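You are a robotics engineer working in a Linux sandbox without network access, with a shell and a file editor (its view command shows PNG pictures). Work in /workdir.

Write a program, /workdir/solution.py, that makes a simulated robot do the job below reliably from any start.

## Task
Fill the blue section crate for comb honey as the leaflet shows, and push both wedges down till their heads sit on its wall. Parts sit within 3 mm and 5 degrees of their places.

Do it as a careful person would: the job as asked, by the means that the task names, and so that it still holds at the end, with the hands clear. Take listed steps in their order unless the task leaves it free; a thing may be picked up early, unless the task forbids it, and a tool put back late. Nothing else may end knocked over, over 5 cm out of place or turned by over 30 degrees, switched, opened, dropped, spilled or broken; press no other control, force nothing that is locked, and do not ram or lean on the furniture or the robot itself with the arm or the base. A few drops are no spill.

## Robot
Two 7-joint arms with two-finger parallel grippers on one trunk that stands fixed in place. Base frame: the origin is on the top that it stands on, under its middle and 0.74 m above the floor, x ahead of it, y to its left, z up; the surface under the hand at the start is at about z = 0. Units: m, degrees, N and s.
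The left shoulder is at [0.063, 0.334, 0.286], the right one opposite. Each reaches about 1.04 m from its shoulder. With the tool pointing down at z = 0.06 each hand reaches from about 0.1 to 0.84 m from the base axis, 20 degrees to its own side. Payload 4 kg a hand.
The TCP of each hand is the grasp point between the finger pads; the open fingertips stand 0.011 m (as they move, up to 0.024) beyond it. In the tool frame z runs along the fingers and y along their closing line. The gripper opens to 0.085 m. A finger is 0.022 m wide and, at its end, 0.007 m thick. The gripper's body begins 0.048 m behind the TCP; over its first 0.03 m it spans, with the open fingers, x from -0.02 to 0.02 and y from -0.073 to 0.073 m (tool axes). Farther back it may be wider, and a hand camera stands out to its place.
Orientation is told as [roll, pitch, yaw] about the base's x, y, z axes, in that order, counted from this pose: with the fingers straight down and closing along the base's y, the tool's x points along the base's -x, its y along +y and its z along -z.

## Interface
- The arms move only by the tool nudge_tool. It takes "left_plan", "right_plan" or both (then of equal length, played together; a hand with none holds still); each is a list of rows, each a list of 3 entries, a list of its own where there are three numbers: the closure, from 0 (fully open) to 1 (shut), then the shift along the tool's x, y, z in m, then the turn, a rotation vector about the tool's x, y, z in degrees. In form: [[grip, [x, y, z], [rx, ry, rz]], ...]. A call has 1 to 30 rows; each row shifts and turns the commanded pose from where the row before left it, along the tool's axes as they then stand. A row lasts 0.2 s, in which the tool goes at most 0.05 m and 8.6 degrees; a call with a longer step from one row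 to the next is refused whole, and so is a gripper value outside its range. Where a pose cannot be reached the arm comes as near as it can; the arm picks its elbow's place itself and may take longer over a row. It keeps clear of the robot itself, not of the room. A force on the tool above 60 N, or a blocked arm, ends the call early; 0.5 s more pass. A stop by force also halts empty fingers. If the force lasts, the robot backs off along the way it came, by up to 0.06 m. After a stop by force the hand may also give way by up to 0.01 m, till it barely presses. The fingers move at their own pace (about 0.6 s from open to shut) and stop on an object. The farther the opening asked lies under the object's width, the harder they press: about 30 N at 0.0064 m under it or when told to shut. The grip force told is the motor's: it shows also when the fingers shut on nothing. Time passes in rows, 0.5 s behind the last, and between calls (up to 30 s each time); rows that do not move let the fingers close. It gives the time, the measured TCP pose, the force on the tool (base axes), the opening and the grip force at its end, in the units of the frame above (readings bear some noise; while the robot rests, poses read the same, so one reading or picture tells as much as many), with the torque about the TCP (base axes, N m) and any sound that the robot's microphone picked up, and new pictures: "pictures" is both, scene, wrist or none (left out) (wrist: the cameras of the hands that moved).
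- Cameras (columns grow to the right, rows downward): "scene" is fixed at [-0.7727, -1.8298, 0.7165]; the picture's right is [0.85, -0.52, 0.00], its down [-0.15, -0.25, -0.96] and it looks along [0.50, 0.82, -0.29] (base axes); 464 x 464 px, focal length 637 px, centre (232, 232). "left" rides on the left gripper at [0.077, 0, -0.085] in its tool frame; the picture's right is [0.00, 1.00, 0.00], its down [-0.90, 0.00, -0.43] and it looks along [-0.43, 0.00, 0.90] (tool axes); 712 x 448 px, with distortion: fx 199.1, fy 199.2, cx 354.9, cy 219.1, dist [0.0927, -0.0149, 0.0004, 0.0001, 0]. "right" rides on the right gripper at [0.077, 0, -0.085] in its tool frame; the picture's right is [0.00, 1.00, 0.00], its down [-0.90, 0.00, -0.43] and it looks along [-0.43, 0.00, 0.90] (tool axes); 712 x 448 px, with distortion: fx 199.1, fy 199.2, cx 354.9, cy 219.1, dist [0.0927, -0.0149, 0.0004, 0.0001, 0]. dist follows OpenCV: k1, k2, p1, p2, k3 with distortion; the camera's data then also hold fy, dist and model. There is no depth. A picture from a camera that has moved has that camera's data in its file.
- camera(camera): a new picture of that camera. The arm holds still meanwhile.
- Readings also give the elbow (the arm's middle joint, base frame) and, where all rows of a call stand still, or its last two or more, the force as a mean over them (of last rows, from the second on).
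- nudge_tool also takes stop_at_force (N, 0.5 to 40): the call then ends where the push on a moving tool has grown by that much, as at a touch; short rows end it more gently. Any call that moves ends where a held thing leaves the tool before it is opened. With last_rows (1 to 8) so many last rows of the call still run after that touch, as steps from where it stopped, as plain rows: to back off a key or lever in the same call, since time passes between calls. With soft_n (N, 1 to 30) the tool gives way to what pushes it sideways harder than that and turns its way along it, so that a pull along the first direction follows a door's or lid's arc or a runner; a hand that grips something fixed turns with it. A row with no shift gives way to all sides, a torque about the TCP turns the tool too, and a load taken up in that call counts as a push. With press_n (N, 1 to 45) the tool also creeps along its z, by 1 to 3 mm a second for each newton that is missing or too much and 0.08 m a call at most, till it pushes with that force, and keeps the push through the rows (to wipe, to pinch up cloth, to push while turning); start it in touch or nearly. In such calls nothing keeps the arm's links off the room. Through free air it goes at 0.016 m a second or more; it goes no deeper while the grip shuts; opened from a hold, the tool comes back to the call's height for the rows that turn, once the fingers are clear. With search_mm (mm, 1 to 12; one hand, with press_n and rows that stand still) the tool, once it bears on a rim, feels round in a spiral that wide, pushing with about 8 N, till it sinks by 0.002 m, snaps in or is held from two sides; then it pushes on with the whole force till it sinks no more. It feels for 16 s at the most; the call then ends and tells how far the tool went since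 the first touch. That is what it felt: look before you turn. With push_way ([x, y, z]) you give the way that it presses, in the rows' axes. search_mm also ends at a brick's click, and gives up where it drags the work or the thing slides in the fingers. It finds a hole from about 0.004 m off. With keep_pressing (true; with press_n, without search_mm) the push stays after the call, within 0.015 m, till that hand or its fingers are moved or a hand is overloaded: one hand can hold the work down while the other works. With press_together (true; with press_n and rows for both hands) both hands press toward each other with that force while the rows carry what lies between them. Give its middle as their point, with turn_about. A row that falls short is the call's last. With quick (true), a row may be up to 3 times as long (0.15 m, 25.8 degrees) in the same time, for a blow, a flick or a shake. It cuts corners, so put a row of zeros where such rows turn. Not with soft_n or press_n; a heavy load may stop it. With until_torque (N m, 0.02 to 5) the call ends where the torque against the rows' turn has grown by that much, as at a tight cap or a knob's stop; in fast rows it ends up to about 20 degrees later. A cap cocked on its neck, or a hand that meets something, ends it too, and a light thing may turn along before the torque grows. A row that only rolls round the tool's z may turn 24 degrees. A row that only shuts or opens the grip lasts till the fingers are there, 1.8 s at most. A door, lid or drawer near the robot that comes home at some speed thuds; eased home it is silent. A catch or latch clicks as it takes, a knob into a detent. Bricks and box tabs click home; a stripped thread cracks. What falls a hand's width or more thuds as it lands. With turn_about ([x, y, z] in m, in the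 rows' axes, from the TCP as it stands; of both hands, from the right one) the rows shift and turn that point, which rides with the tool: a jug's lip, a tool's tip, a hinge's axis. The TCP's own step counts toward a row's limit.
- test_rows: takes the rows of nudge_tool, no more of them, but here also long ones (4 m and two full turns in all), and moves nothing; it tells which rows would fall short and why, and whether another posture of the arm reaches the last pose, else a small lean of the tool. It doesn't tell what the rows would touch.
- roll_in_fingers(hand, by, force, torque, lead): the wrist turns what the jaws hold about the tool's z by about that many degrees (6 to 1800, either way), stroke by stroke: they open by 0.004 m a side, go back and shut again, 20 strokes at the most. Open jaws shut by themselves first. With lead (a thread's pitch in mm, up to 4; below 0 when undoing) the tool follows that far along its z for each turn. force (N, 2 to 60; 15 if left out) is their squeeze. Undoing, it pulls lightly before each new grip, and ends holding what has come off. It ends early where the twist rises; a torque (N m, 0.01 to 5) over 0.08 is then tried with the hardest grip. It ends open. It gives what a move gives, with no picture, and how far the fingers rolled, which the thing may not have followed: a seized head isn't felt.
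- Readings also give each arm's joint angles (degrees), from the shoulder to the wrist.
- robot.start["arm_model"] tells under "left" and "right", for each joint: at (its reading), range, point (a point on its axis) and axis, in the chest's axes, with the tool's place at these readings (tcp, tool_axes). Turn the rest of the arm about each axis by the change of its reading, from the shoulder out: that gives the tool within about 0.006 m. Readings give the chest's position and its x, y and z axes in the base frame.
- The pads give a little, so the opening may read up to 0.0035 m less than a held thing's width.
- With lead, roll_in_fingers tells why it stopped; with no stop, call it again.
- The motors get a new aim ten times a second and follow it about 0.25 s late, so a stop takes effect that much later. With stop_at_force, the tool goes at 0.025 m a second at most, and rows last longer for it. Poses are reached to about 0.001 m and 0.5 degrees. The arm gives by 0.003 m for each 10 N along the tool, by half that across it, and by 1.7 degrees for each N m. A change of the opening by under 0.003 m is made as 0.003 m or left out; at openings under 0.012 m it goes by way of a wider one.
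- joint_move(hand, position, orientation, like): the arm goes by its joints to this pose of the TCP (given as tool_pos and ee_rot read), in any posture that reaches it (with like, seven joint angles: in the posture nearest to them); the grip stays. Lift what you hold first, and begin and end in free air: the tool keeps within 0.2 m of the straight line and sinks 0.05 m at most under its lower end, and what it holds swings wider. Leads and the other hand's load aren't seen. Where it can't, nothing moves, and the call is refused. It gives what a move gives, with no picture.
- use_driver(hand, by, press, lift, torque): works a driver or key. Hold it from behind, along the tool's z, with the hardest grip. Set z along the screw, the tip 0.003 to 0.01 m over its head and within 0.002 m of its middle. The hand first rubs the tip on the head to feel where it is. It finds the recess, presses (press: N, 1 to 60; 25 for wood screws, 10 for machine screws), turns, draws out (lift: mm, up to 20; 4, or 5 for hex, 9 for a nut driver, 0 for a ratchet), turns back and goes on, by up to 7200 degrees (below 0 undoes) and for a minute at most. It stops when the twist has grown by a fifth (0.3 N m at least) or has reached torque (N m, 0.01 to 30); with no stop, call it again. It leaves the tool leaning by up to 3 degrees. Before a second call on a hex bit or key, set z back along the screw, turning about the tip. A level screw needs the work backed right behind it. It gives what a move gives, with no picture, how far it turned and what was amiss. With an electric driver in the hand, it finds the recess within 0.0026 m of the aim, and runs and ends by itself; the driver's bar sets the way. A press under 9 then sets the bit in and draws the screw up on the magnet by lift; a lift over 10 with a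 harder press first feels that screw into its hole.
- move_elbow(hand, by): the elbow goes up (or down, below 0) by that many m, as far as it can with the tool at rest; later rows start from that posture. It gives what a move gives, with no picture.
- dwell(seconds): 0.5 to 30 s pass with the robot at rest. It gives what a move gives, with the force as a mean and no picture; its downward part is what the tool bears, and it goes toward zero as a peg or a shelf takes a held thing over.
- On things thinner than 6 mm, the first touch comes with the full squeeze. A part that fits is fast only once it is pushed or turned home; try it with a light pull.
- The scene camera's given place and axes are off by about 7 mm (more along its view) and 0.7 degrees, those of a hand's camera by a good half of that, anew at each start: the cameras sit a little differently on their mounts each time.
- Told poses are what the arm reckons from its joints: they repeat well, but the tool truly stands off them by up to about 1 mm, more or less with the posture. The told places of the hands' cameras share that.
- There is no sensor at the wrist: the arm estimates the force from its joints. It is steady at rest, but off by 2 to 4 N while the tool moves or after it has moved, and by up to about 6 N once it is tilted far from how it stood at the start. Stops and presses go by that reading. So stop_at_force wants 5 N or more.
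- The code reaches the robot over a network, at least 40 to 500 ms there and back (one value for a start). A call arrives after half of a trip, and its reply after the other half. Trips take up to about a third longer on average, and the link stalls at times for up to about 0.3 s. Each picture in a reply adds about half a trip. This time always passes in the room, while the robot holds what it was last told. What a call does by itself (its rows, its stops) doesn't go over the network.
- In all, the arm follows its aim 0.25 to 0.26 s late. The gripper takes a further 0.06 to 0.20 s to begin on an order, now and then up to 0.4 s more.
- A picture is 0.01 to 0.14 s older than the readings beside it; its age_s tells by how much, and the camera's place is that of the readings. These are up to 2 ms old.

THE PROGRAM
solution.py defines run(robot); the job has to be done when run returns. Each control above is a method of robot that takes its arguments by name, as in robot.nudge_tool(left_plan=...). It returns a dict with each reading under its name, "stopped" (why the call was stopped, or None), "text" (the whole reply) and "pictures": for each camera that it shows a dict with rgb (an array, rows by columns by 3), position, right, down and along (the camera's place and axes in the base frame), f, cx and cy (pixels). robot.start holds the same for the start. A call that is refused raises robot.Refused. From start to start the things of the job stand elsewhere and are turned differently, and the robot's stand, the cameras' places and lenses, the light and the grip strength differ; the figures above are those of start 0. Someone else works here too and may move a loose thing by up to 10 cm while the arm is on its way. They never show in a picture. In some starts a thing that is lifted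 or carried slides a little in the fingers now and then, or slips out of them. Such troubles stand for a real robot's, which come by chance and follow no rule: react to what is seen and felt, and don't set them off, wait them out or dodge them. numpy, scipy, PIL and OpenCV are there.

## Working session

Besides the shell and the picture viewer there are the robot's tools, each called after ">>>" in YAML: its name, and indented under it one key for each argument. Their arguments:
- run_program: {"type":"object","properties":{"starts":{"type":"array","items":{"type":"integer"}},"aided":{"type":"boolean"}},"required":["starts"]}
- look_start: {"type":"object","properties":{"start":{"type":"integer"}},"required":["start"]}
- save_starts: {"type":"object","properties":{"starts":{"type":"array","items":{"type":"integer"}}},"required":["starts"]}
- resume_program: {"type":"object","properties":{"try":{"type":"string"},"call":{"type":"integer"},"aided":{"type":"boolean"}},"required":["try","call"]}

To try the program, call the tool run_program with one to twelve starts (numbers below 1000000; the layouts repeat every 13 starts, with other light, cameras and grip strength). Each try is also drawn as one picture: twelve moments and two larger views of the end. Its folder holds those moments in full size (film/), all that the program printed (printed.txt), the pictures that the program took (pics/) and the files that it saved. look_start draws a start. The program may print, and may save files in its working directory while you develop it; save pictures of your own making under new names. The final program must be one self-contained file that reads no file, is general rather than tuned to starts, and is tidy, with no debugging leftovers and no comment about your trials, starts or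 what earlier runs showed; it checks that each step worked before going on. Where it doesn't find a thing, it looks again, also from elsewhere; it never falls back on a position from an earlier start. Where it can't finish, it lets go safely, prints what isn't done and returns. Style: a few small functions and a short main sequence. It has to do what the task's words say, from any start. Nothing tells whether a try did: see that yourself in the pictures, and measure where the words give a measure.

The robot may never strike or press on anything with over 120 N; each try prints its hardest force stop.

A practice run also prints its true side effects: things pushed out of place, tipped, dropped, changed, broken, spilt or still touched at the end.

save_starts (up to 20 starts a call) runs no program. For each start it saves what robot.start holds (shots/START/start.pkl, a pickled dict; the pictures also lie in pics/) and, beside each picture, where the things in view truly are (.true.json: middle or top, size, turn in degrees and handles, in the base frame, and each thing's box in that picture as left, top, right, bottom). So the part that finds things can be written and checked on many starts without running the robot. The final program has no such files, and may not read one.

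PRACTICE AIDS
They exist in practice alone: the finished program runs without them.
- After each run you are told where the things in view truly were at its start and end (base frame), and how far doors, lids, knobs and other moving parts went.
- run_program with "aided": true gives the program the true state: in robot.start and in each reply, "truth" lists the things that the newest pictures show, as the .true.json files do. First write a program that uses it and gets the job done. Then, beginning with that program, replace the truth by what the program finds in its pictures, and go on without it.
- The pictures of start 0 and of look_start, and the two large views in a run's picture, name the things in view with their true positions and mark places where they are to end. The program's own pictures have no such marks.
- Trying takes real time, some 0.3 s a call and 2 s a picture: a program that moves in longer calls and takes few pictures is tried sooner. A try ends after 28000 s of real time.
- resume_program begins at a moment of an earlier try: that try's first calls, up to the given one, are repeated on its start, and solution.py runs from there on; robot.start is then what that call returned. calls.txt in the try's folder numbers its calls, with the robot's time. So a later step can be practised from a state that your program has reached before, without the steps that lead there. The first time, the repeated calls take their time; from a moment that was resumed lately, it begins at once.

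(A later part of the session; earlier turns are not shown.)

```bash
cd /workdir; ls; ls src dev runs | head -100; wc -l src/*.py
```

```text
dev
old
pics
runs
shots
solution.py
src
start0
truth.py
dev:
base0.py
bench0_009_start0.pkl
bench0_014_start13.pkl
bench10_010_start10.pkl
bench10_014_start23.pkl
bench11_010_start11.pkl
bench11_014_start24.pkl
bench12_010_start12.pkl
bench1_009_start1.pkl
bench1_014_start14.pkl
bench2_009_start2.pkl
bench2_014_start15.pkl
bench3_010_start3.pkl
bench3_014_start16.pkl
bench4_010_start4.pkl
bench4_014_start17.pkl
bench5_009_start5.pkl
bench5_014_start18.pkl
bench6_010_start6.pkl
bench6_014_start19.pkl
bench7_010_start20.pkl
bench8_010_start8.pkl
bench8_014_start21.pkl
bench9_010_start9.pkl
bench9_014_start22.pkl
brief.sh
build.py
cases.pkl
collect.py
crate_fit.py
dims.py
ed.py
fake.py
feas.py
held.py
hooks.py
kin0.py
kin1.py
lay.py
lib.py
mast.py
mont.py
rect.py
show.py
slides.py
t_cand.py
t_col.py
t_find.py
t_load.py
t_pads.py
t_plan.py
t_post.py
t_post2.py
t_post3.py
t_start.py
t_ver.py
t_wall.py
zoom.py

runs:
002_start1
003_start12
005_start5
006_start5
007_start3
009_start0
009_start1
009_start2
009_start5
010_start10
010_start11
010_start12
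010_start20
010_start3
010_start4
010_start6
010_start8
010_start9
011_start2
011_start5
011_start9
012_start12
012_start2
012_start5
012_start9
013_start0
013_start1
013_start12
013_start2
013_start5
013_start9
014_start13
014_start14
014_start15
014_start16
014_start17
014_start18
014_start19
014_start21
  141 src/a_geometry.py
   64 src/b_parts.py
  133 src/c_arms.py
  152 src/d_pictures.py
  139 src/e_fitting.py
   65 src/ea_finding.py
  312 src/f_robot.py
  159 src/g_planning.py
  254 src/h_job.py
 1419 total
```

```bash
cd /workdir; cat src/a_geometry.py src/b_parts.py src/c_arms.py
```

```text
"""Fills the section crate as its leaflet shows: separator, back row, front row, follower, wedges."""
from contextlib import suppress
from dataclasses import dataclass, replace
from functools import cached_property, lru_cache
from itertools import islice, permutations, product

import cv2
import numpy as np
from scipy import ndimage
from scipy.spatial.transform import Rotation

MM = 0.001
HANDS = ("left", "right")
UP = np.array([0.0, 0.0, 1.0])
DOWN = np.diag([-1.0, 1.0, -1.0, 1.0])
inv = np.linalg.inv


class Trouble(Exception):
    """A step did not work."""


# ---------------------------------------------------------------- geometry

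def pose(x=0.0, y=0.0, z=0.0, roll=0.0, pitch=0.0, yaw=0.0):
    T = np.eye(4)
    T[:3, :3] = Rotation.from_euler("xyz", [roll, pitch, yaw], degrees=True).as_matrix()
    T[:3, 3] = x, y, z
    return T


def twist(v):
    """The pose made of a shift v[:3] and a rotation vector v[3:]."""
    T = np.eye(4)
    T[:3, :3] = cv2.Rodrigues(np.array(v[3:], float))[0]
    T[:3, 3] = v[:3]
    return T


def between(A, B):
    """Shift and rotation vector from pose A to pose B, in A's axes."""
    D = inv(A) @ B
    return np.r_[D[:3, 3], Rotation.from_matrix(D[:3, :3]).as_rotvec()]


def apart(A, B):
    """Distance and angle in degrees between two poses."""
    v = between(A, B)
    return np.array([norm(v[:3]), np.degrees(norm(v[3:]))])


def apply(T, points):
    return points @ np.swapaxes(T[..., :3, :3], -1, -2) + T[..., None, :3, 3]


def raised(T, height):
    return pose(z=height) @ T


def aligned(T, direction, pivot):
    """T, turned about a point till its axis that is nearest to the direction lies along it."""
    axes = np.c_[T[:3, :3], -T[:3, :3]]
    return pose(*pivot) @ twist(np.r_[0, 0, 0, np.cross(axes[:, (direction @ axes).argmax()], direction)]) @ pose(*-pivot) @ T


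def norm(v):
    return np.linalg.norm(v, axis=-1)


def unit(v):
    return v / np.maximum(norm(v), 1e-12)[..., None]


def rod_distance(points, a, b, radius):
    along = b - a
    t = np.clip(((points - a) * along).sum(-1) / (along * along).sum(-1), 0, 1)
    return norm(points - a - t[..., None] * along) - radius


def block(x, y, z, top_x=None, top_y=None):
    """The corners of a box from three ranges in mm; its top may span other ranges than its foot."""
    levels = (z[0], x, y), (z[1], top_x or x, top_y or y)
    return np.array([[a, b, c] for c, xs, ys in levels for a in xs for b in ys]) * MM


def mirrored(blocks, axis):
    return blocks + [b * (1 - 2 * np.eye(3)[axis]) for b in blocks]


class Solid:
    """A union of blocks."""

    def __init__(self, blocks):
        self.corners = np.array(blocks)
        a, b, c = (self.corners[:, i] for i in ([0, 4, 0, 2, 0, 1], [1, 5, 1, 3, 2, 3], [2, 6, 4, 6, 4, 5]))
        normals = unit(np.cross(b - a, c - a))
        self.normals = normals * np.sign((normals * (a - self.corners.mean(1, keepdims=True))).sum(-1))[..., None]
        self.offsets = (self.normals * a).sum(-1)
        self.low, self.high = self.corners.min((0, 1)), self.corners.max((0, 1))
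        self.middle, self.radius = (self.low + self.high) / 2, norm(self.high - self.low) / 2

    def distance(self, points):
        """Distance of points from the nearest block's outermost face; below 0 inside."""
        return (np.tensordot(points, self.normals, (-1, -1)) - self.offsets).max(-1).min(-1)

    def blocks_way(self, eye, points):
        """Whether the straight way from the eye to each point leads through the solid."""
        outside, rate = self.normals @ eye - self.offsets, np.tensordot(points - eye, self.normals, (-1, -1))
        cross = -outside / np.where(rate == 0, 1e-12, rate)
        return (np.where(rate < 0, cross, 0).max(-1).clip(0) < np.where(rate < 0, 1, cross).min(-1).clip(None, 1)).any(-1)

    @lru_cache
    def edges(self, step):
        """Points on the blocks' edges and the edges' directions."""
        points, directions = [], []
        for corners, i, bit in product(self.corners, range(8), (1, 2, 4)):
            if not i & bit:
                along = corners[i + bit] - corners[i]
                count = int(norm(along) / step) + 1
                points += [corners[i] + k * along for k in (np.arange(count) + 0.5) / count]
                directions += [unit(along)] * count
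        return np.array(points), np.array(directions)

    @lru_cache
    def creases(self, step):
        """The edge points at which the solid's surface bends, with their directions."""
        points, directions = self.edges(step)
        u, v = (np.eye(3)[(np.abs(directions).argmax(1) + k) % 3] * 0.3 * MM for k in (1, 2))
        filled = sum(self.distance(points + a * u + b * v) < 0 for a, b in product((-1, 1), repeat=2))
        return points[filled % 2 == 1], directions[filled % 2 == 1]

    @lru_cache
    def surface(self, step):
        """Points spread over the faces and corners."""
        points = []
        for c in self.corners:
            shares = [np.linspace(0, 1, int(norm(c[bit] - c[0]) / step) + 2) for bit in (4, 2, 1)]
            k = np.array([k for k in product(*shares) if 0 in k or 1 in k])
            points.append(np.einsum("ni,nj,nk->nijk", *np.stack([1 - k.T, k.T], -1)).reshape(-1, 8) @ c)
        points = np.vstack(points)
        return points[self.distance(points) > -0.1 * MM]

# ---------------------------------------------------------------- the parts
# Each has its origin in the middle of its foot, x along its length and z up.

SHAPES = {
    "crate": Solid(
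        mirrored([block((-114, 114), (61.5, 66.5), (0, 75))], 1)
        + [block((-94, 94), y, (0, 5)) for y in ((-61.5, -36.3), (-27.4, 7.3), (16, 48.1), (57, 61.5))]
        + [block((-14.5, 14.5), (-61.5, 61.5), (0, 5))]
        + mirrored([block((109, 114), (-61.5, 9.1), (0, 75)), block((109, 114), (12.8, 61.5), (0, 75)),
                    block((109, 114), (9.1, 12.8), (0, 25)), block((94, 109), (-61.5, 61.5), (0, 5)),
                    block((46, 52), (-61.5, -56.5), (30, 75)), block((78, 84), (-61.5, -56.5), (30, 75))], 0)),
    "section": Solid(
        [block((-54, 54), (-24, 24), z) for z in ((0, 3), (105, 108))] + [block((-51, 51), (-0.5, 0.5), (3, 105))]
        + mirrored([block((51, 54), (-24, 24), (3, 105))], 0)),
    "separator": Solid(
        [block((-108, 108), (-1.5, 1.5), (0, 11.5))]
        + [block(x, (-1.5, 1.5), (11.5, 74)) for x in ((-118, -94), (-14, 14), (94, 118))]
        + [block(x, (-1.5, 1.5), z) for x in ((-94, -14), (14, 94)) for z in ((11.5, 18), (22, 34), (38, 50), (54, 74))]),
    "follower": Solid([block((-108, 108), (-5, 5), (0, 85)), block((-30, 30), (-5, 5), (85, 135), top_x=(-24, 24))]),
    "wedge": Solid([block((-12, 12), (-2, 3), (0, 52), top_y=(-2, 10)), block((-12, 12), (-10, 10), (52, 82))]),
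    "wedge rack": Solid([block((-65, 65), (-30, 30), (0, 10))] + mirrored([block((15, 55), (-15, 15), (10, 60))], 0)),
    "open pads": Solid(mirrored([block((-11, 11), (42.6, 49), (-26.4, 10))], 1)),
}


@lru_cache
def shape_with(kind, contents):
    return Solid(np.vstack([SHAPES[kind].corners] + [apply(part.pose, part.shape.corners) for part in contents]))


@dataclass(eq=False)
class Thing:
    """A thing and where it is. Its contents are things given in its own axes."""
    kind: str
    pose: np.ndarray
    contents: tuple = ()

    @property
    def shape(self):
        return shape_with(self.kind, self.contents) if self.contents else SHAPES[self.kind]

    @property
    def middle(self):
        return apply(self.pose, self.shape.middle[None])[0]


BENCH_WIDTH, LEAFLET_HEIGHT, LEAFLET_FEET = 0.70, 0.27, (0.13, 0.31)


@dataclass
class Bench:
    """The bench, in axes whose x runs out from the wall behind it, and how far out leaflets may stand along that wall."""
    frame: np.ndarray
    stations: tuple = (0,)
    feet: tuple = LEAFLET_FEET[1:]

    def depth(self, points):
        return (points - self.frame[:3, 3]) @ self.frame[:3, 0]

    def gap(self, points):
        """Distance of points from the bench and from the leaflets, which stand like tents."""
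        depth, along, z = np.moveaxis(apply(inv(self.frame), points), -1, 0)
        return np.minimum(z, np.maximum(z - LEAFLET_HEIGHT, 0.94 * (depth - np.interp(along, self.stations, self.feet)) + 0.34 * z))

# ---------------------------------------------------------------- the arms' shape and reach

SHOULDER = {"left": np.array([0.06, 0.33, 0.2857]), "right": np.array([0.06, -0.33, 0.2857])}
JOINT_SIGN = {"left": np.array([-1, 1, 1, 1, 1, 1, 1]), "right": np.array([1, 1, -1, 1, -1, 1, -1])}
UPPER_ARM, FOREARM, HAND_LENGTH, LINK_RADIUS = 0.4208, 0.3144, 0.3095, 0.047
JOINT_RANGE = np.array([[-175, -126, -175, 2, -175, -117, -175], [175, 126, 175, 145, 175, 117, 175]])
FLANGE = np.diag([-1.0, -1.0, 1.0])
FULL_OPENING = 0.085
MAST = [((0, 0, 0), (0, 0, 0.03), 0.05), ((0.025, 0, 0.085), (-0.09, 0, 0.085), 0.033),
        ((-0.005, 0, 0.1), (-0.14, 0, 0.76), 0.022), ((-0.14, -0.03, 0.85), (-0.14, 0.03, 0.85), 0.07)]


def fingertip(opening):
    """How far the fingertips stand beyond the TCP."""
    return np.interp(opening, [0, 0.024, 0.048, 0.06, 0.085], [0.024, 0.0235, 0.021, 0.019, 0.0115])


@lru_cache
def fingers(opening):
    """Pads, knuckles, links and palm in the tool's axes."""
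    w, t = opening / 2 / MM, fingertip(opening) / MM
    bend = np.interp(opening, [0, 0.06, 0.085], [-62, -80, -88])
    finger = [block((-11, 11), (w, w + 6.5), (t - 38, t)), block((-8, 8), (w + 6.5, w + 13), (t - 38, t - 5)),
              block((-14, 14), (w, w + 30), (t - 52, t - 39)),
              block((-14, 14), (50, 69), (bend - 7, t - 48), top_y=(w + 15, w + 31)),
              block((-19.5, 19.5), (6, 20), (-60, t - 38), top_y=(w, w + 13))]
    return Solid(mirrored(finger, 1) + [block((-20, 20), (-32, 32), (-80, -48)), block((-32, 32), (-42, 42), (-100, -72))])


WRIST = Solid([block((-34, 34), (-34, 34), (-190, -100)), block((62, 104), (-16, 16), (-114, -66)),
               block((34, 86), (-46, 46), (-178, -150)), block((-62, -34), (-18, 18), (-122, -84))])


def hand_points(opening, step=0.02):
    return np.vstack([fingers(round(opening, 3)).surface(step), WRIST.surface(max(2 * step, 0.015))])


def turn(axis, angles):
    return Rotation.from_rotvec(np.outer(angles, np.eye(3)["xyz".index(axis)])).as_matrix()


def links(hand, joints):
    """Elbows, wrists and tool poses for rows of joint angles."""
    a = np.radians(np.atleast_2d(joints) * JOINT_SIGN[hand]).T
    R = turn("z", a[0]) @ turn("y", a[1])
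    elbow = SHOULDER[hand] + UPPER_ARM * R[:, :, 2]
    R = R @ turn("z", a[2]) @ turn("y", a[3])
    wrist = elbow + FOREARM * R[:, :, 2]
    R = R @ turn("z", a[4]) @ turn("y", a[5]) @ turn("z", a[6]) @ FLANGE
    T = np.tile(np.eye(4), (len(R), 1, 1))
    T[:, :3, :3], T[:, :3, 3] = R, wrist + HAND_LENGTH * R[:, :, 2]
    return elbow, wrist, T


def posture(hand, tools, swivel=0.0):
    """Elbow-up joint angles for tool poses, NaN where they are out of reach."""
    tools = np.reshape(tools, (-1, 4, 4))
    reach = tools[:, :3, 3] - HAND_LENGTH * tools[:, :3, 2] - SHOULDER[hand]
    length = norm(reach)[:, None]
    along = reach / length
    side = np.cross([0, 0, 1], along)
    side /= norm(side)[:, None]
    out = np.cos(np.radians(swivel)) * np.cross(along, side) + np.sin(np.radians(swivel)) * side
    cos = (UPPER_ARM ** 2 + length ** 2 - FOREARM ** 2) / (2 * UPPER_ARM * length)
    reached, cos = cos[:, 0] < 1, np.minimum(cos, 1)
    upper = cos * along + np.sqrt(1 - cos ** 2) * out
    lean = np.where((upper * along)[:, :2].sum(1) < 0, -1, 1)
    a1, a2 = np.arctan2(lean * upper[:, 1], lean * upper[:, 0]), lean * np.arccos(np.clip(upper[:, 2], -1, 1))
    R = turn("z", a1) @ turn("y", a2)
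    fore = np.einsum("nji,nj->ni", R, reach - UPPER_ARM * upper)
    a3, a4 = np.arctan2(fore[:, 1], fore[:, 0]), np.arctan2(norm(fore[:, :2]), fore[:, 2])
    M = np.swapaxes(R @ turn("z", a3) @ turn("y", a4), 1, 2) @ tools[:, :3, :3] @ FLANGE
    a5, a6 = np.arctan2(M[:, 1, 2], M[:, 0, 2]), np.arccos(np.clip(M[:, 2, 2], -1, 1))
    joints = np.degrees(np.c_[a1, a2, a3, a4, a5, a6, np.arctan2(M[:, 2, 1], -M[:, 2, 0])]) * JOINT_SIGN[hand]
    return np.where(reached[:, None], joints, np.nan)


def joint_room(joints):
    """Degrees left to the nearest joint limit; a stretched elbow counts as one."""
    room = np.minimum(joints - JOINT_RANGE[0], JOINT_RANGE[1] - joints)
    room[..., 3] = np.minimum(room[..., 3], (joints[..., 3] - 10) / 2)
    return np.nan_to_num(room.min(-1), nan=-90)


def arm_rods(hand, joints):
    (elbow,), (wrist,), (T,) = links(hand, joints)
    a, b, c, d, e = apply(T, np.array([[0, 0, -0.08], [0, 0.04, -0.05], [0, -0.04, -0.05], [0.08, 0, -0.09], [0.06, 0, -0.16]]))
    return [(SHOULDER[hand], elbow, LINK_RADIUS), (elbow, wrist, LINK_RADIUS), (wrist, a, LINK_RADIUS),
            (b, c, 0.06), (d, e, 0.04)]


def other(hand):
    return HANDS[hand == "left"]


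@dataclass
class Room:
    """What an arm has to keep clear of."""
    bench: Bench
    things: list
    other_arm: np.ndarray

    def robot_gap(self, hand, joints, points):
        """For each posture, the distance of arm, hand and load from the rest of the robot and the wall."""
        elbow, wrist, T = links(hand, joints)
        shoulder = SHOULDER[hand] + 0 * elbow
        k = np.linspace(0, 1, 7)[:, None, None]
        upper, fore, neck = (np.swapaxes(a + k * (b - a), 0, 1) for a, b in
                             ((shoulder + 0.3 * (elbow - shoulder), elbow), (elbow, wrist), (wrist, wrist + 0.13 * T[:, :3, 2])))
        cloud = np.concatenate([upper, fore, neck, apply(T, points)], 1)
        radius = np.where(np.arange(cloud.shape[1]) < 21, LINK_RADIUS, 0)
        foot = np.array([1, 1, 0])
        gap = self.bench.depth(cloud)
        far = SHOULDER[other(hand)]
        for a, b, r in MAST + arm_rods(other(hand), self.other_arm) + [(far * foot, far, LINK_RADIUS + 0.005)]:
            gap = np.minimum(gap, rod_distance(cloud, np.array(a), np.array(b), r))
        own = np.minimum(rod_distance(cloud[:, 14:], SHOULDER[hand] * foot, SHOULDER[hand], LINK_RADIUS + 0.005),
                         rod_distance(cloud[:, 14:], shoulder[:, None], elbow[:, None], LINK_RADIUS))
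        gap[:, 14:] = np.minimum(gap[:, 14:], own)
        return (gap - radius).min(1)

    def thing_gap(self, tools, points):
        """For each tool pose, the distance of points that ride on it from the bench and what stands there."""
        cloud = apply(np.reshape(tools, (-1, 4, 4)), points)
        gap = self.bench.gap(cloud).min(1)
        for thing in self.things:
            local = apply(inv(thing.pose), cloud)
            near = (np.maximum(thing.shape.low - local, local - thing.shape.high) < 0.04).all(-1)
            distance = np.ones(near.shape)
            distance[near] = thing.shape.distance(local[near])
            gap = np.minimum(gap, distance.min(1))
        return gap
```

```bash
cd /workdir; cat src/d_pictures.py src/e_fitting.py src/ea_finding.py
```

```text
# ---------------------------------------------------------------- pictures

BENCH_SHADE = (-0.09, -0.19, 4.7)


def ramp(x, low, high):
    return np.clip((x - low) / (high - low), 0, 1)


def shades(rgb):
    """For each pixel the logarithms of red over green, of blue over green and of its brightness."""
    r, g, b = np.log(cv2.GaussianBlur(rgb, (0, 0), 0.7) + 6).transpose(2, 0, 1)
    return np.dstack([r - g, b - g, np.maximum(r, g)])


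def colour_maps(rgb, cast):
    """How much each pixel looks like each material, from 0 to 1."""
    u, v, light = (shades(rgb) - cast).astype(np.float32).transpose(2, 0, 1)
    lit = ramp(light + v.clip(0), 3.2, 3.6)
    bright = ramp(light, min(5.05, 5.47 - cast[2]), min(5.35, 5.54 - cast[2]))
    return {"greenish": ramp(u, 0.04, 0) * ramp(u, -0.36, -0.28) * ramp(v, -0.03, -0.08) * ramp(v, -0.42, -0.34) * ramp(light, 5.45, 5.35) * lit,
            "bench": ramp(np.abs(u - BENCH_SHADE[0]), 0.08, 0.06) * ramp(np.abs(v - BENCH_SHADE[1]), 0.08, 0.06) * (1 - bright) * lit,
            "wood": ramp(u, 0.12, 0.2) * ramp(u, 0.5, 0.42) * ramp(v, -0.3, -0.42) * lit,
            "floor": ramp(u, 0.05, 0.1) * ramp(u, 0.34, 0.28) * ramp(v, -0.32, -0.26) * ramp(light, 5.2, 5.0) * lit,
            "blue": ramp(u, -0.1, -0.25) * ramp(v, 0.08, 0.22),
            "pale": bright * ramp(u, -0.14, -0.08) * ramp(u, 0.24, 0.16) * ramp(v, -0.45, -0.35),
            "green": ramp(u, -0.1, -0.25) * ramp(v, -0.36, -0.48),
            "orange": ramp(u, 0.36, 0.48) * ramp(v, -0.25, -0.38),
            "brown": ramp(u, 0.18, 0.26) * ramp(v, -0.25, -0.36)}


class Lens:
    """A camera's projection."""

    def __init__(self, picture):
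        self.focal = np.array([picture["f"], picture.get("fy", picture["f"])])
        self.centre = np.array([picture["cx"], picture["cy"]]) - 0.5
        self.distortion = np.array(picture.get("dist", np.zeros(5)), float)
        self.size = picture["rgb"].shape[1::-1]
        coarse = np.stack(np.meshgrid(*(np.arange(1.5, n, 4) for n in self.size)), -1)
        flat = cv2.undistortPoints(((coarse - self.centre) / self.focal).reshape(-1, 1, 2), np.eye(3), self.distortion)
        self.rays = unit(np.dstack([flat.reshape(coarse.shape), np.ones(coarse.shape[:2])]))

    def pixels(self, local):
        """Pixels of points given in the camera's axes; far off the picture where they are not in front."""
        x, y = np.moveaxis(local[..., :2] / np.maximum(local[..., 2:], 1e-4), -1, 0)
        k1, k2, p1, p2 = self.distortion[:4]
        r = x * x + y * y
        gain = 1 + k1 * r + k2 * r * r
        bent = np.stack([x * gain + 2 * p1 * x * y + p2 * (r + 2 * x * x), y * gain + 2 * p2 * x * y + p1 * (r + 2 * y * y)], -1)
        return np.where((r < 4.5)[..., None], bent * self.focal + self.centre, -1000)


def told_frame(picture):
    frame = np.eye(4)
    frame[:3] = np.array([picture[k] for k in ("right", "down", "along", "position")]).T
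    frame[:3, :3] = Rotation.from_matrix(frame[:3, :3]).as_matrix()
    return frame


class Camera:
    """A camera, its colour cast, and where it sits: in its hand's tool axes, or in the room."""

    def __init__(self, picture, carrier):
        self.lens, self.cast, self.mount = Lens(picture), np.zeros(3), inv(carrier) @ told_frame(picture)


class View:
    """A picture, where it was taken from, and which of its pixels the robot doesn't cover."""

    def __init__(self, camera, rgb, carrier, rods=(), own_hand=None, other_hands=()):
        self.camera, self.lens, self.carrier, self.other_hands = camera, camera.lens, carrier, list(other_hands)
        self.rgb = rgb.astype(np.float32)
        rays = self.lens.rays.reshape(-1, 3)
        covered = own_hand.blocks_way(camera.mount[:3, 3], apply(camera.mount, rays)) if own_hand else np.zeros(len(rays), bool)
        for a, b, radius in rods:
            balls = apply(inv(self.frame), np.linspace(a, b, int(2 * norm(np.subtract(a, b)) / radius) + 2))
            along = (rays @ balls.T).clip(0)
            covered |= (norm(balls) ** 2 - along ** 2 < radius ** 2).any(1)
        free = cv2.erode((~covered).reshape(self.lens.rays.shape[:2]).astype(np.float32), np.ones((3, 3)))
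        self.free = cv2.resize(free, self.lens.size)

    @property
    def frame(self):
        return self.carrier @ self.camera.mount

    @cached_property
    def maps(self):
        return {name: share * self.free for name, share in colour_maps(self.rgb, self.camera.cast).items()}

    def project(self, points):
        return self.lens.pixels(apply(inv(self.frame), points))

    def shows(self, material, points):
        """How much the picture looks like a material at a two-dimensional array of points."""
        return sample(self.maps[material], self.project(points))


def sample(image, pixels):
    """Picture values at a two-dimensional array of pixels; 0 outside."""
    return cv2.remap(image, pixels.astype(np.float32), None, cv2.INTER_LINEAR)


def plane(z, step, centre=(0.3, 0.0), half=(0.7, 1.1)):
    x, y = (np.arange(c - h, c + h, step) for c, h in zip(centre, half))
    return np.stack(np.broadcast_arrays(x[:, None], y[None, :], z), -1)


def find_bench(views):
    """The bench, as the strip of its colour with the wooden wall behind it and the floor before it."""
    grid = plane(0.0, 0.012)
    seen = {name: np.max([view.shows(name, grid) for view in views], 0) > 0.7 for name in ("greenish", "wood", "floor")}
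    bench = ndimage.binary_opening(seen["greenish"], np.ones((2, 2)))
    cells = [grid[mask][:, :2] for mask in (bench, seen["wood"] & ~bench, seen["floor"] & ~bench)]
    in_room = np.array([v.frame[:2, 3] for v in views] + [s[:2] for s in SHOULDER.values()])
    bins, width, wide, narrow = np.arange(-1.6, 1.6, 0.005), round(BENCH_WIDTH / 0.005), 40, 6
    front = np.arange(wide, len(bins) - width - wide)
    back, best = front + width, []
    for angle in np.radians(np.arange(0, 360, 1.0)):
        normal = np.array([np.cos(angle), np.sin(angle)])
        b, w, f = (np.r_[0, np.cumsum(np.histogram(c @ normal, bins)[0])] for c in cells)
        edge = b - w - f
        sharp = sum(s * (edge[i + narrow] - 2 * edge[i] + edge[i - narrow]) for s, i in ((1, front), (-1, back)))
        sides = w[back + wide] - w[back] + f[front] - f[front - wide] - f[back + wide] + f[back]
        score = (2 * (b[back] - b[front]) + 4 * sharp + sides) * (bins[back] > (in_room @ normal).max() + 0.05)
        best.append((score.max(), np.degrees(angle), bins[back[score.argmax()]]))
    _, angle, distance = max(best)
    return Bench(pose(yaw=angle) @ pose(distance, yaw=180))


def balance(camera, views, bench):
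    """Takes a camera's colour cast from how the bench looks in its views."""
    strip, own = apply(bench.frame, plane(0.0, 0.01, (0.5, 0), (0.17, 1.2))), [view for view in views if view.camera is camera]
    seen = np.vstack([sample(shades(view.rgb), view.project(strip))[view.shows("greenish", strip) > 0.9] for view in own])
    camera.cast = np.median(np.vstack([seen, BENCH_SHADE]), 0) - BENCH_SHADE
    for view in own:
        del view.maps


def find_leaflets(bench, views, things):
    """Narrows down where leaflets may stand: not where the bench shows or a known thing stands."""
    grid = plane(0.0, 0.005, (np.mean(LEAFLET_FEET), 0), (np.ptp(LEAFLET_FEET) / 2, 1.5))
    cells = apply(bench.frame, grid)
    free = np.max([view.shows("bench", cells) for view in views], 0) > 0.7
    free = ndimage.binary_opening(free, np.ones((3, 3)))
    for thing in things:
        free |= thing.shape.distance(apply(inv(thing.pose), cells)) < 0.015
    for post in (*SHOULDER.values(), 0):
        free |= norm((cells - post)[..., :2]) < 0.065
    free[-1] = True
    bench.stations, bench.feet = grid[0, :, 1], ndimage.maximum_filter1d(grid[free.argmax(0), 0, 0], 11) + 0.005

# ---------------------------------------------------------------- fitting shapes to pictures

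def slack(x, y, z, roll, pitch, yaw):
    """How far a pose is likely to be off, from mm and degrees."""
    return np.r_[np.array([x, y, z]) * MM, np.radians([roll, pitch, yaw])]


STANDING, SEATED, FIXED = slack(20, 20, 1, 0.2, 0.2, 10), slack(2, 2, 2, 0.2, 0.2, 1), slack(*[0.001] * 6)
RAW_MOUNT, TURNED_MOUNT = slack(4, 4, 4, 0.4, 0.4, 0.4), slack(0.2, 0.2, 0.2, 0.4, 0.4, 0.4)
KNOWN_MOUNT, OTHER_ARM = slack(0.2, 0.2, 0.2, 0.12, 0.12, 0.12), slack(0.8, 0.8, 0.8, 0.15, 0.15, 0.15)
BLURS = (5, 2.5, 1.3, 0.8)


def in_sight(view, points, things):
    """Which of the points the view shows, with these things about."""
    eye = view.frame[:3, 3]
    shown = sample(view.free, view.project(points)[None])[0] > 0.99
    points = points + 0.6 * MM * unit(eye - points)
    for shape, T in [(thing.shape, thing.pose) for thing in things] + view.other_hands:
        near = shown & (rod_distance(apply(T, shape.middle[None]), eye, points, shape.radius) < 0)
        shown[near] = ~shape.blocks_way(apply(inv(T), eye[None])[0], apply(inv(T), points[near]))
    return shown


class Trace:
    """The picture's edges across a thing's own, and how the thing's move there as it or the camera moves."""

    def __init__(self, view, thing, things, reach):
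        self.view, self.thing = view, thing
        to_camera = inv(view.frame) @ thing.pose
        distance = norm(apply(to_camera, thing.shape.middle[None])[0])
        points, directions = thing.shape.creases(0.003 if distance < 1.3 * view.lens.focal[0] * MM else 0.006)
        grazed = thing.shape.distance(points + 0.006 * unit(inv(to_camera)[:3, 3] - points)) < 0.6 * MM
        shown = in_sight(view, apply(thing.pose, points), things) & ~grazed
        self.points, self.directions = points[shown], directions[shown]
        self.count = len(self.points)
        if not self.count:
            return
        local = apply(to_camera, self.points)
        self.pixels = view.lens.pixels(local)
        flow = np.stack([view.lens.pixels(local + 1e-5 * axis) - self.pixels for axis in np.eye(3)], -1) / 1e-5
        along = np.einsum("nij,nj->ni", flow, self.directions @ to_camera[:3, :3].T)
        self.weight = np.minimum(norm(along) * 0.002, 1)
        along = unit(along)
        self.across = along[:, ::-1] * (1, -1)
        rate = np.einsum("ni,nij->nj", self.across, flow)
        own, carried = rate @ to_camera[:3, :3], -rate @ view.camera.mount[:3, :3].T
        self.rates = np.c_[own, np.cross(self.points, own), carried, np.cross(apply(view.camera.mount, local), carried)]
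        steps = np.arange(-reach - 1, reach + 1.1, 0.5)
        line = self.pixels[:, None] + steps[:, None] * self.across[:, None]
        strip = np.mean([sample(view.rgb, line + k * along[:, None]) for k in (-2, -1, 0, 1, 2)], 0)
        change = norm(strip[:, 2:] - strip[:, :-2])
        before, here, after = change[:, :-2], change[:, 1:-1], change[:, 2:]
        contrast = here / (norm(strip[:, 2:-2]) + 60)
        self.strength = ((here > before) & (here >= after)) * ramp(contrast, 0.015, 0.08)
        self.offsets = steps[2:-2] + 0.25 * (after - before) / np.maximum(2 * here - before - after, 1e-6)

    def pull(self, motion, blur):
        """For each point, how far across its edge seems to lie, and how surely."""
        fits = self.strength * np.exp(-0.5 * ((self.offsets - (self.rates @ motion)[:, None]) / blur) ** 2)
        total = fits.sum(1)
        return (fits * self.offsets).sum(1) / (total + 1e-9), total / (total + 0.15) * self.weight


def fit(views, slacks, others=(), mount_slack=KNOWN_MOUNT, blurs=BLURS):
    """Moves the things in slacks, and the cameras on their mounts, till their edges lie on those in the views."""
    things, cameras = list(slacks), list(dict.fromkeys(view.camera for view in views))
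    stiffness = np.concatenate([*slacks.values(), *[mount_slack] * len(cameras)]) ** -2
    moved = np.zeros(len(stiffness))
    for blur in blurs:
        traces = [Trace(view, thing, [*things, *others], round(2.5 * blur) + 1) for view in views for thing in things]
        traces = [t for t in traces if t.count]
        columns = [np.r_[6 * things.index(t.thing) + np.arange(6), 6 * (len(things) + cameras.index(t.view.camera)) + np.arange(6)]
                   for t in traces]
        motion = 0 * moved
        for share in np.linspace(1, 0.6, 8):
            matrix, push = np.diag(stiffness), -stiffness * moved
            for trace, own in zip(traces, columns):
                offset, sure = trace.pull(motion[own], blur * share)
                weighted = trace.rates.T * sure / (0.6 + blur * share) ** 2
                matrix[np.ix_(own, own)] += weighted @ trace.rates
                push[own] += weighted @ offset
            motion = np.linalg.solve(matrix, push)
        moved += motion
        steps = [twist(v) for v in motion.reshape(-1, 6)]
        for thing, step in zip(things, steps):
            thing.pose = thing.pose @ step
        for camera, step in zip(cameras, steps[len(things):]):
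            camera.mount = step @ camera.mount


def support(views, thing, others):
    """The share of a thing's edges in view that the pictures show, and how many points tell so."""
    traces = [Trace(view, thing, [thing, *others], 2) for view in views]
    found, count = (sum(values) for values in zip((0, 0), *[(t.pull(np.zeros(12), 0.5)[1].sum(), t.weight.sum()) for t in traces if t.count]))
    return found / (count + 5), count


def examine(views, slacks, others, mount_slack=KNOWN_MOUNT, blurs=BLURS):
    """Fits the things and tells each one's support. The cameras' mounts stay as they were."""
    mounts = {view.camera: view.camera.mount for view in views}
    fit(views, slacks, others, mount_slack, blurs)
    shares = [support(views, thing, [t for t in (*slacks, *others) if t is not thing])[0] for thing in slacks]
    for camera, mount in mounts.items():
        camera.mount = mount
    return shares


def best_fit(views, guesses, others, mount_slack, least=2):
    """Fits guess after guess till one's first thing is well supported, and gives that support and the guess's things.

    A guess is things with their slacks, and the blurs to use. A later guess has to fit clearly better than the first."""
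    tried = []
    for slacks, blurs in guesses:
        share = examine(views, slacks, others, mount_slack, blurs)[0]
        tried.append((share + 0.05 * (not tried), share, *slacks))
        best = max(tried, key=lambda entry: entry[0])
        if len(tried) >= least and best[1] > 0.65:
            break
    return best[1:]


def around(thing):
    """Guesses for a thing that stands about where it is thought to."""
    yield {replace(thing): STANDING}, BLURS[2:]
    for x, y in (0, 0), (0, 0.008), (0, -0.008), (0.008, 0), (-0.008, 0):
        yield {replace(thing, pose=thing.pose @ pose(x, y)): STANDING}, BLURS


def calibrate(camera, views):
    """Corrects where a hand's camera sits, by the open fingers' pads in its pictures."""
    view = View(camera, np.mean([v.rgb for v in views if v.camera is camera], 0), np.eye(4))
    pads, told, tried = Thing("open pads", np.eye(4)), camera.mount, []
    for shift in product((-0.004, 0, 0.004), repeat=3):
        camera.mount = pose(*shift) @ told
        fit([view], {pads: FIXED}, (), RAW_MOUNT, (8, *BLURS))
        tried.append((support([view], pads, ())[0], camera.mount))
    camera.mount = max(tried, key=lambda entry: entry[0])[1]

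# ---------------------------------------------------------------- finding things

GRID, SEEN = 0.004, 0.5
# The material a thing is told by, the height of its foot, and the height above that at which it shows best.
SIGNS = {"crate": ("blue", 0, 0.05), "section": ("pale", 0, 0.107), "separator": ("orange", 0.01, 0.06),
         "follower": ("green", 0.01, 0.07), "wedge": ("orange", 0.01, 0.078), "wedge rack": ("brown", 0, 0.008)}


def slice_map(views, material, grid):
    """How much the views agree that there is this material at each point of the grid."""
    seen, total = 0, 0.2
    for view in views:
        pixels, weight = view.project(grid), np.minimum(1, view.lens.focal[0] * 2 * MM / norm(grid - view.frame[:3, 3])) ** 2
        seen, total = seen + weight * sample(view.maps[material], pixels), total + weight * sample(view.free, pixels)
    return (seen / total).astype(np.float32)


def candidates(views, kind, bench, centre, radius):
    """Poses at which the colours suggest a thing of this kind, the likeliest first."""
    material, foot, height = SIGNS[kind]
    shape = SHAPES[kind]
    grid = plane(foot + height, GRID, centre, (radius + 0.13,) * 2)
    evidence = slice_map(views, material, grid)
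    reach = GRID * (int(shape.high[0] / GRID) + 14.5)
    scores, yaws = [], np.arange(0, 180, 5)
    for yaw in yaws:
        distance = shape.distance(apply(pose(yaw=-yaw), plane(height, GRID, (GRID / 2,) * 2, (reach,) * 2)) * (1, 1, 0) + (0, 0, height))
        inside, around = ramp(distance, GRID, 0), ramp(distance, 0.006, 0.012) * (distance < 0.03)
        scores.append(cv2.filter2D(evidence, -1, inside / inside.sum() - 0.7 * around / around.sum()))
    depth = bench.depth(grid)
    best = np.max(scores, 0) * (depth > 0.18) * (depth < BENCH_WIDTH + 0.03) * (norm(grid[..., :2] - centre) < radius)
    peaks = np.argwhere((best == ndimage.maximum_filter(best, 9)) & (best > 0.05))
    for i, j in sorted(peaks, key=lambda cell: -best[tuple(cell)]):
        yield pose(*grid[i, j, :2], foot, yaw=yaws[np.argmax([s[i, j] for s in scores])])


def vacant(T, things):
    return all(apart(thing.pose, T)[0] > 0.03 for thing in things)


def find(views, model, count, others, bench, centre, radius, mount_slack):
    """Up to so many more things like the model that stand round a centre, and whose edges the views show."""
    tried, found = [], []
    guesses = (T for T in candidates(views, model.kind, bench, centre, radius) if vacant(T, others))
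    for guess in islice(guesses, count + 3):
        for flip in (0, 180) if model.kind == "crate" else (0,):
            tried.append(best_fit(views, around(replace(model, pose=guess @ pose(yaw=flip))), others, mount_slack))
        if sum(share > 0.65 for share, _ in tried) > count - (count == 1):
            break
    for share, thing in sorted(tried, key=lambda entry: -entry[0]):
        if share > SEEN and vacant(thing.pose, [*others, *found]):
            found.append(thing)
    return found[:count]


def wedges_in(rack, views, others):
    """The wedges that stand in the rack. Their heads sit off its middle, away from the side that overhangs."""
    wedges = [Thing("wedge", rack.pose @ pose(x, 0, 0.01)) for x in (-0.035, 0.035)]
    shares = examine(views, {rack: STANDING, **dict.fromkeys(wedges, STANDING)}, others)
    wedges = [wedge for wedge, share in zip(wedges, shares[1:]) if share > SEEN and vacant(wedge.pose, others)]
    if sum(between(rack.pose, wedge.pose)[1] for wedge in wedges) < 0:
        for wedge in wedges:
            wedge.pose = wedge.pose @ pose(yaw=180)
    return wedges
```

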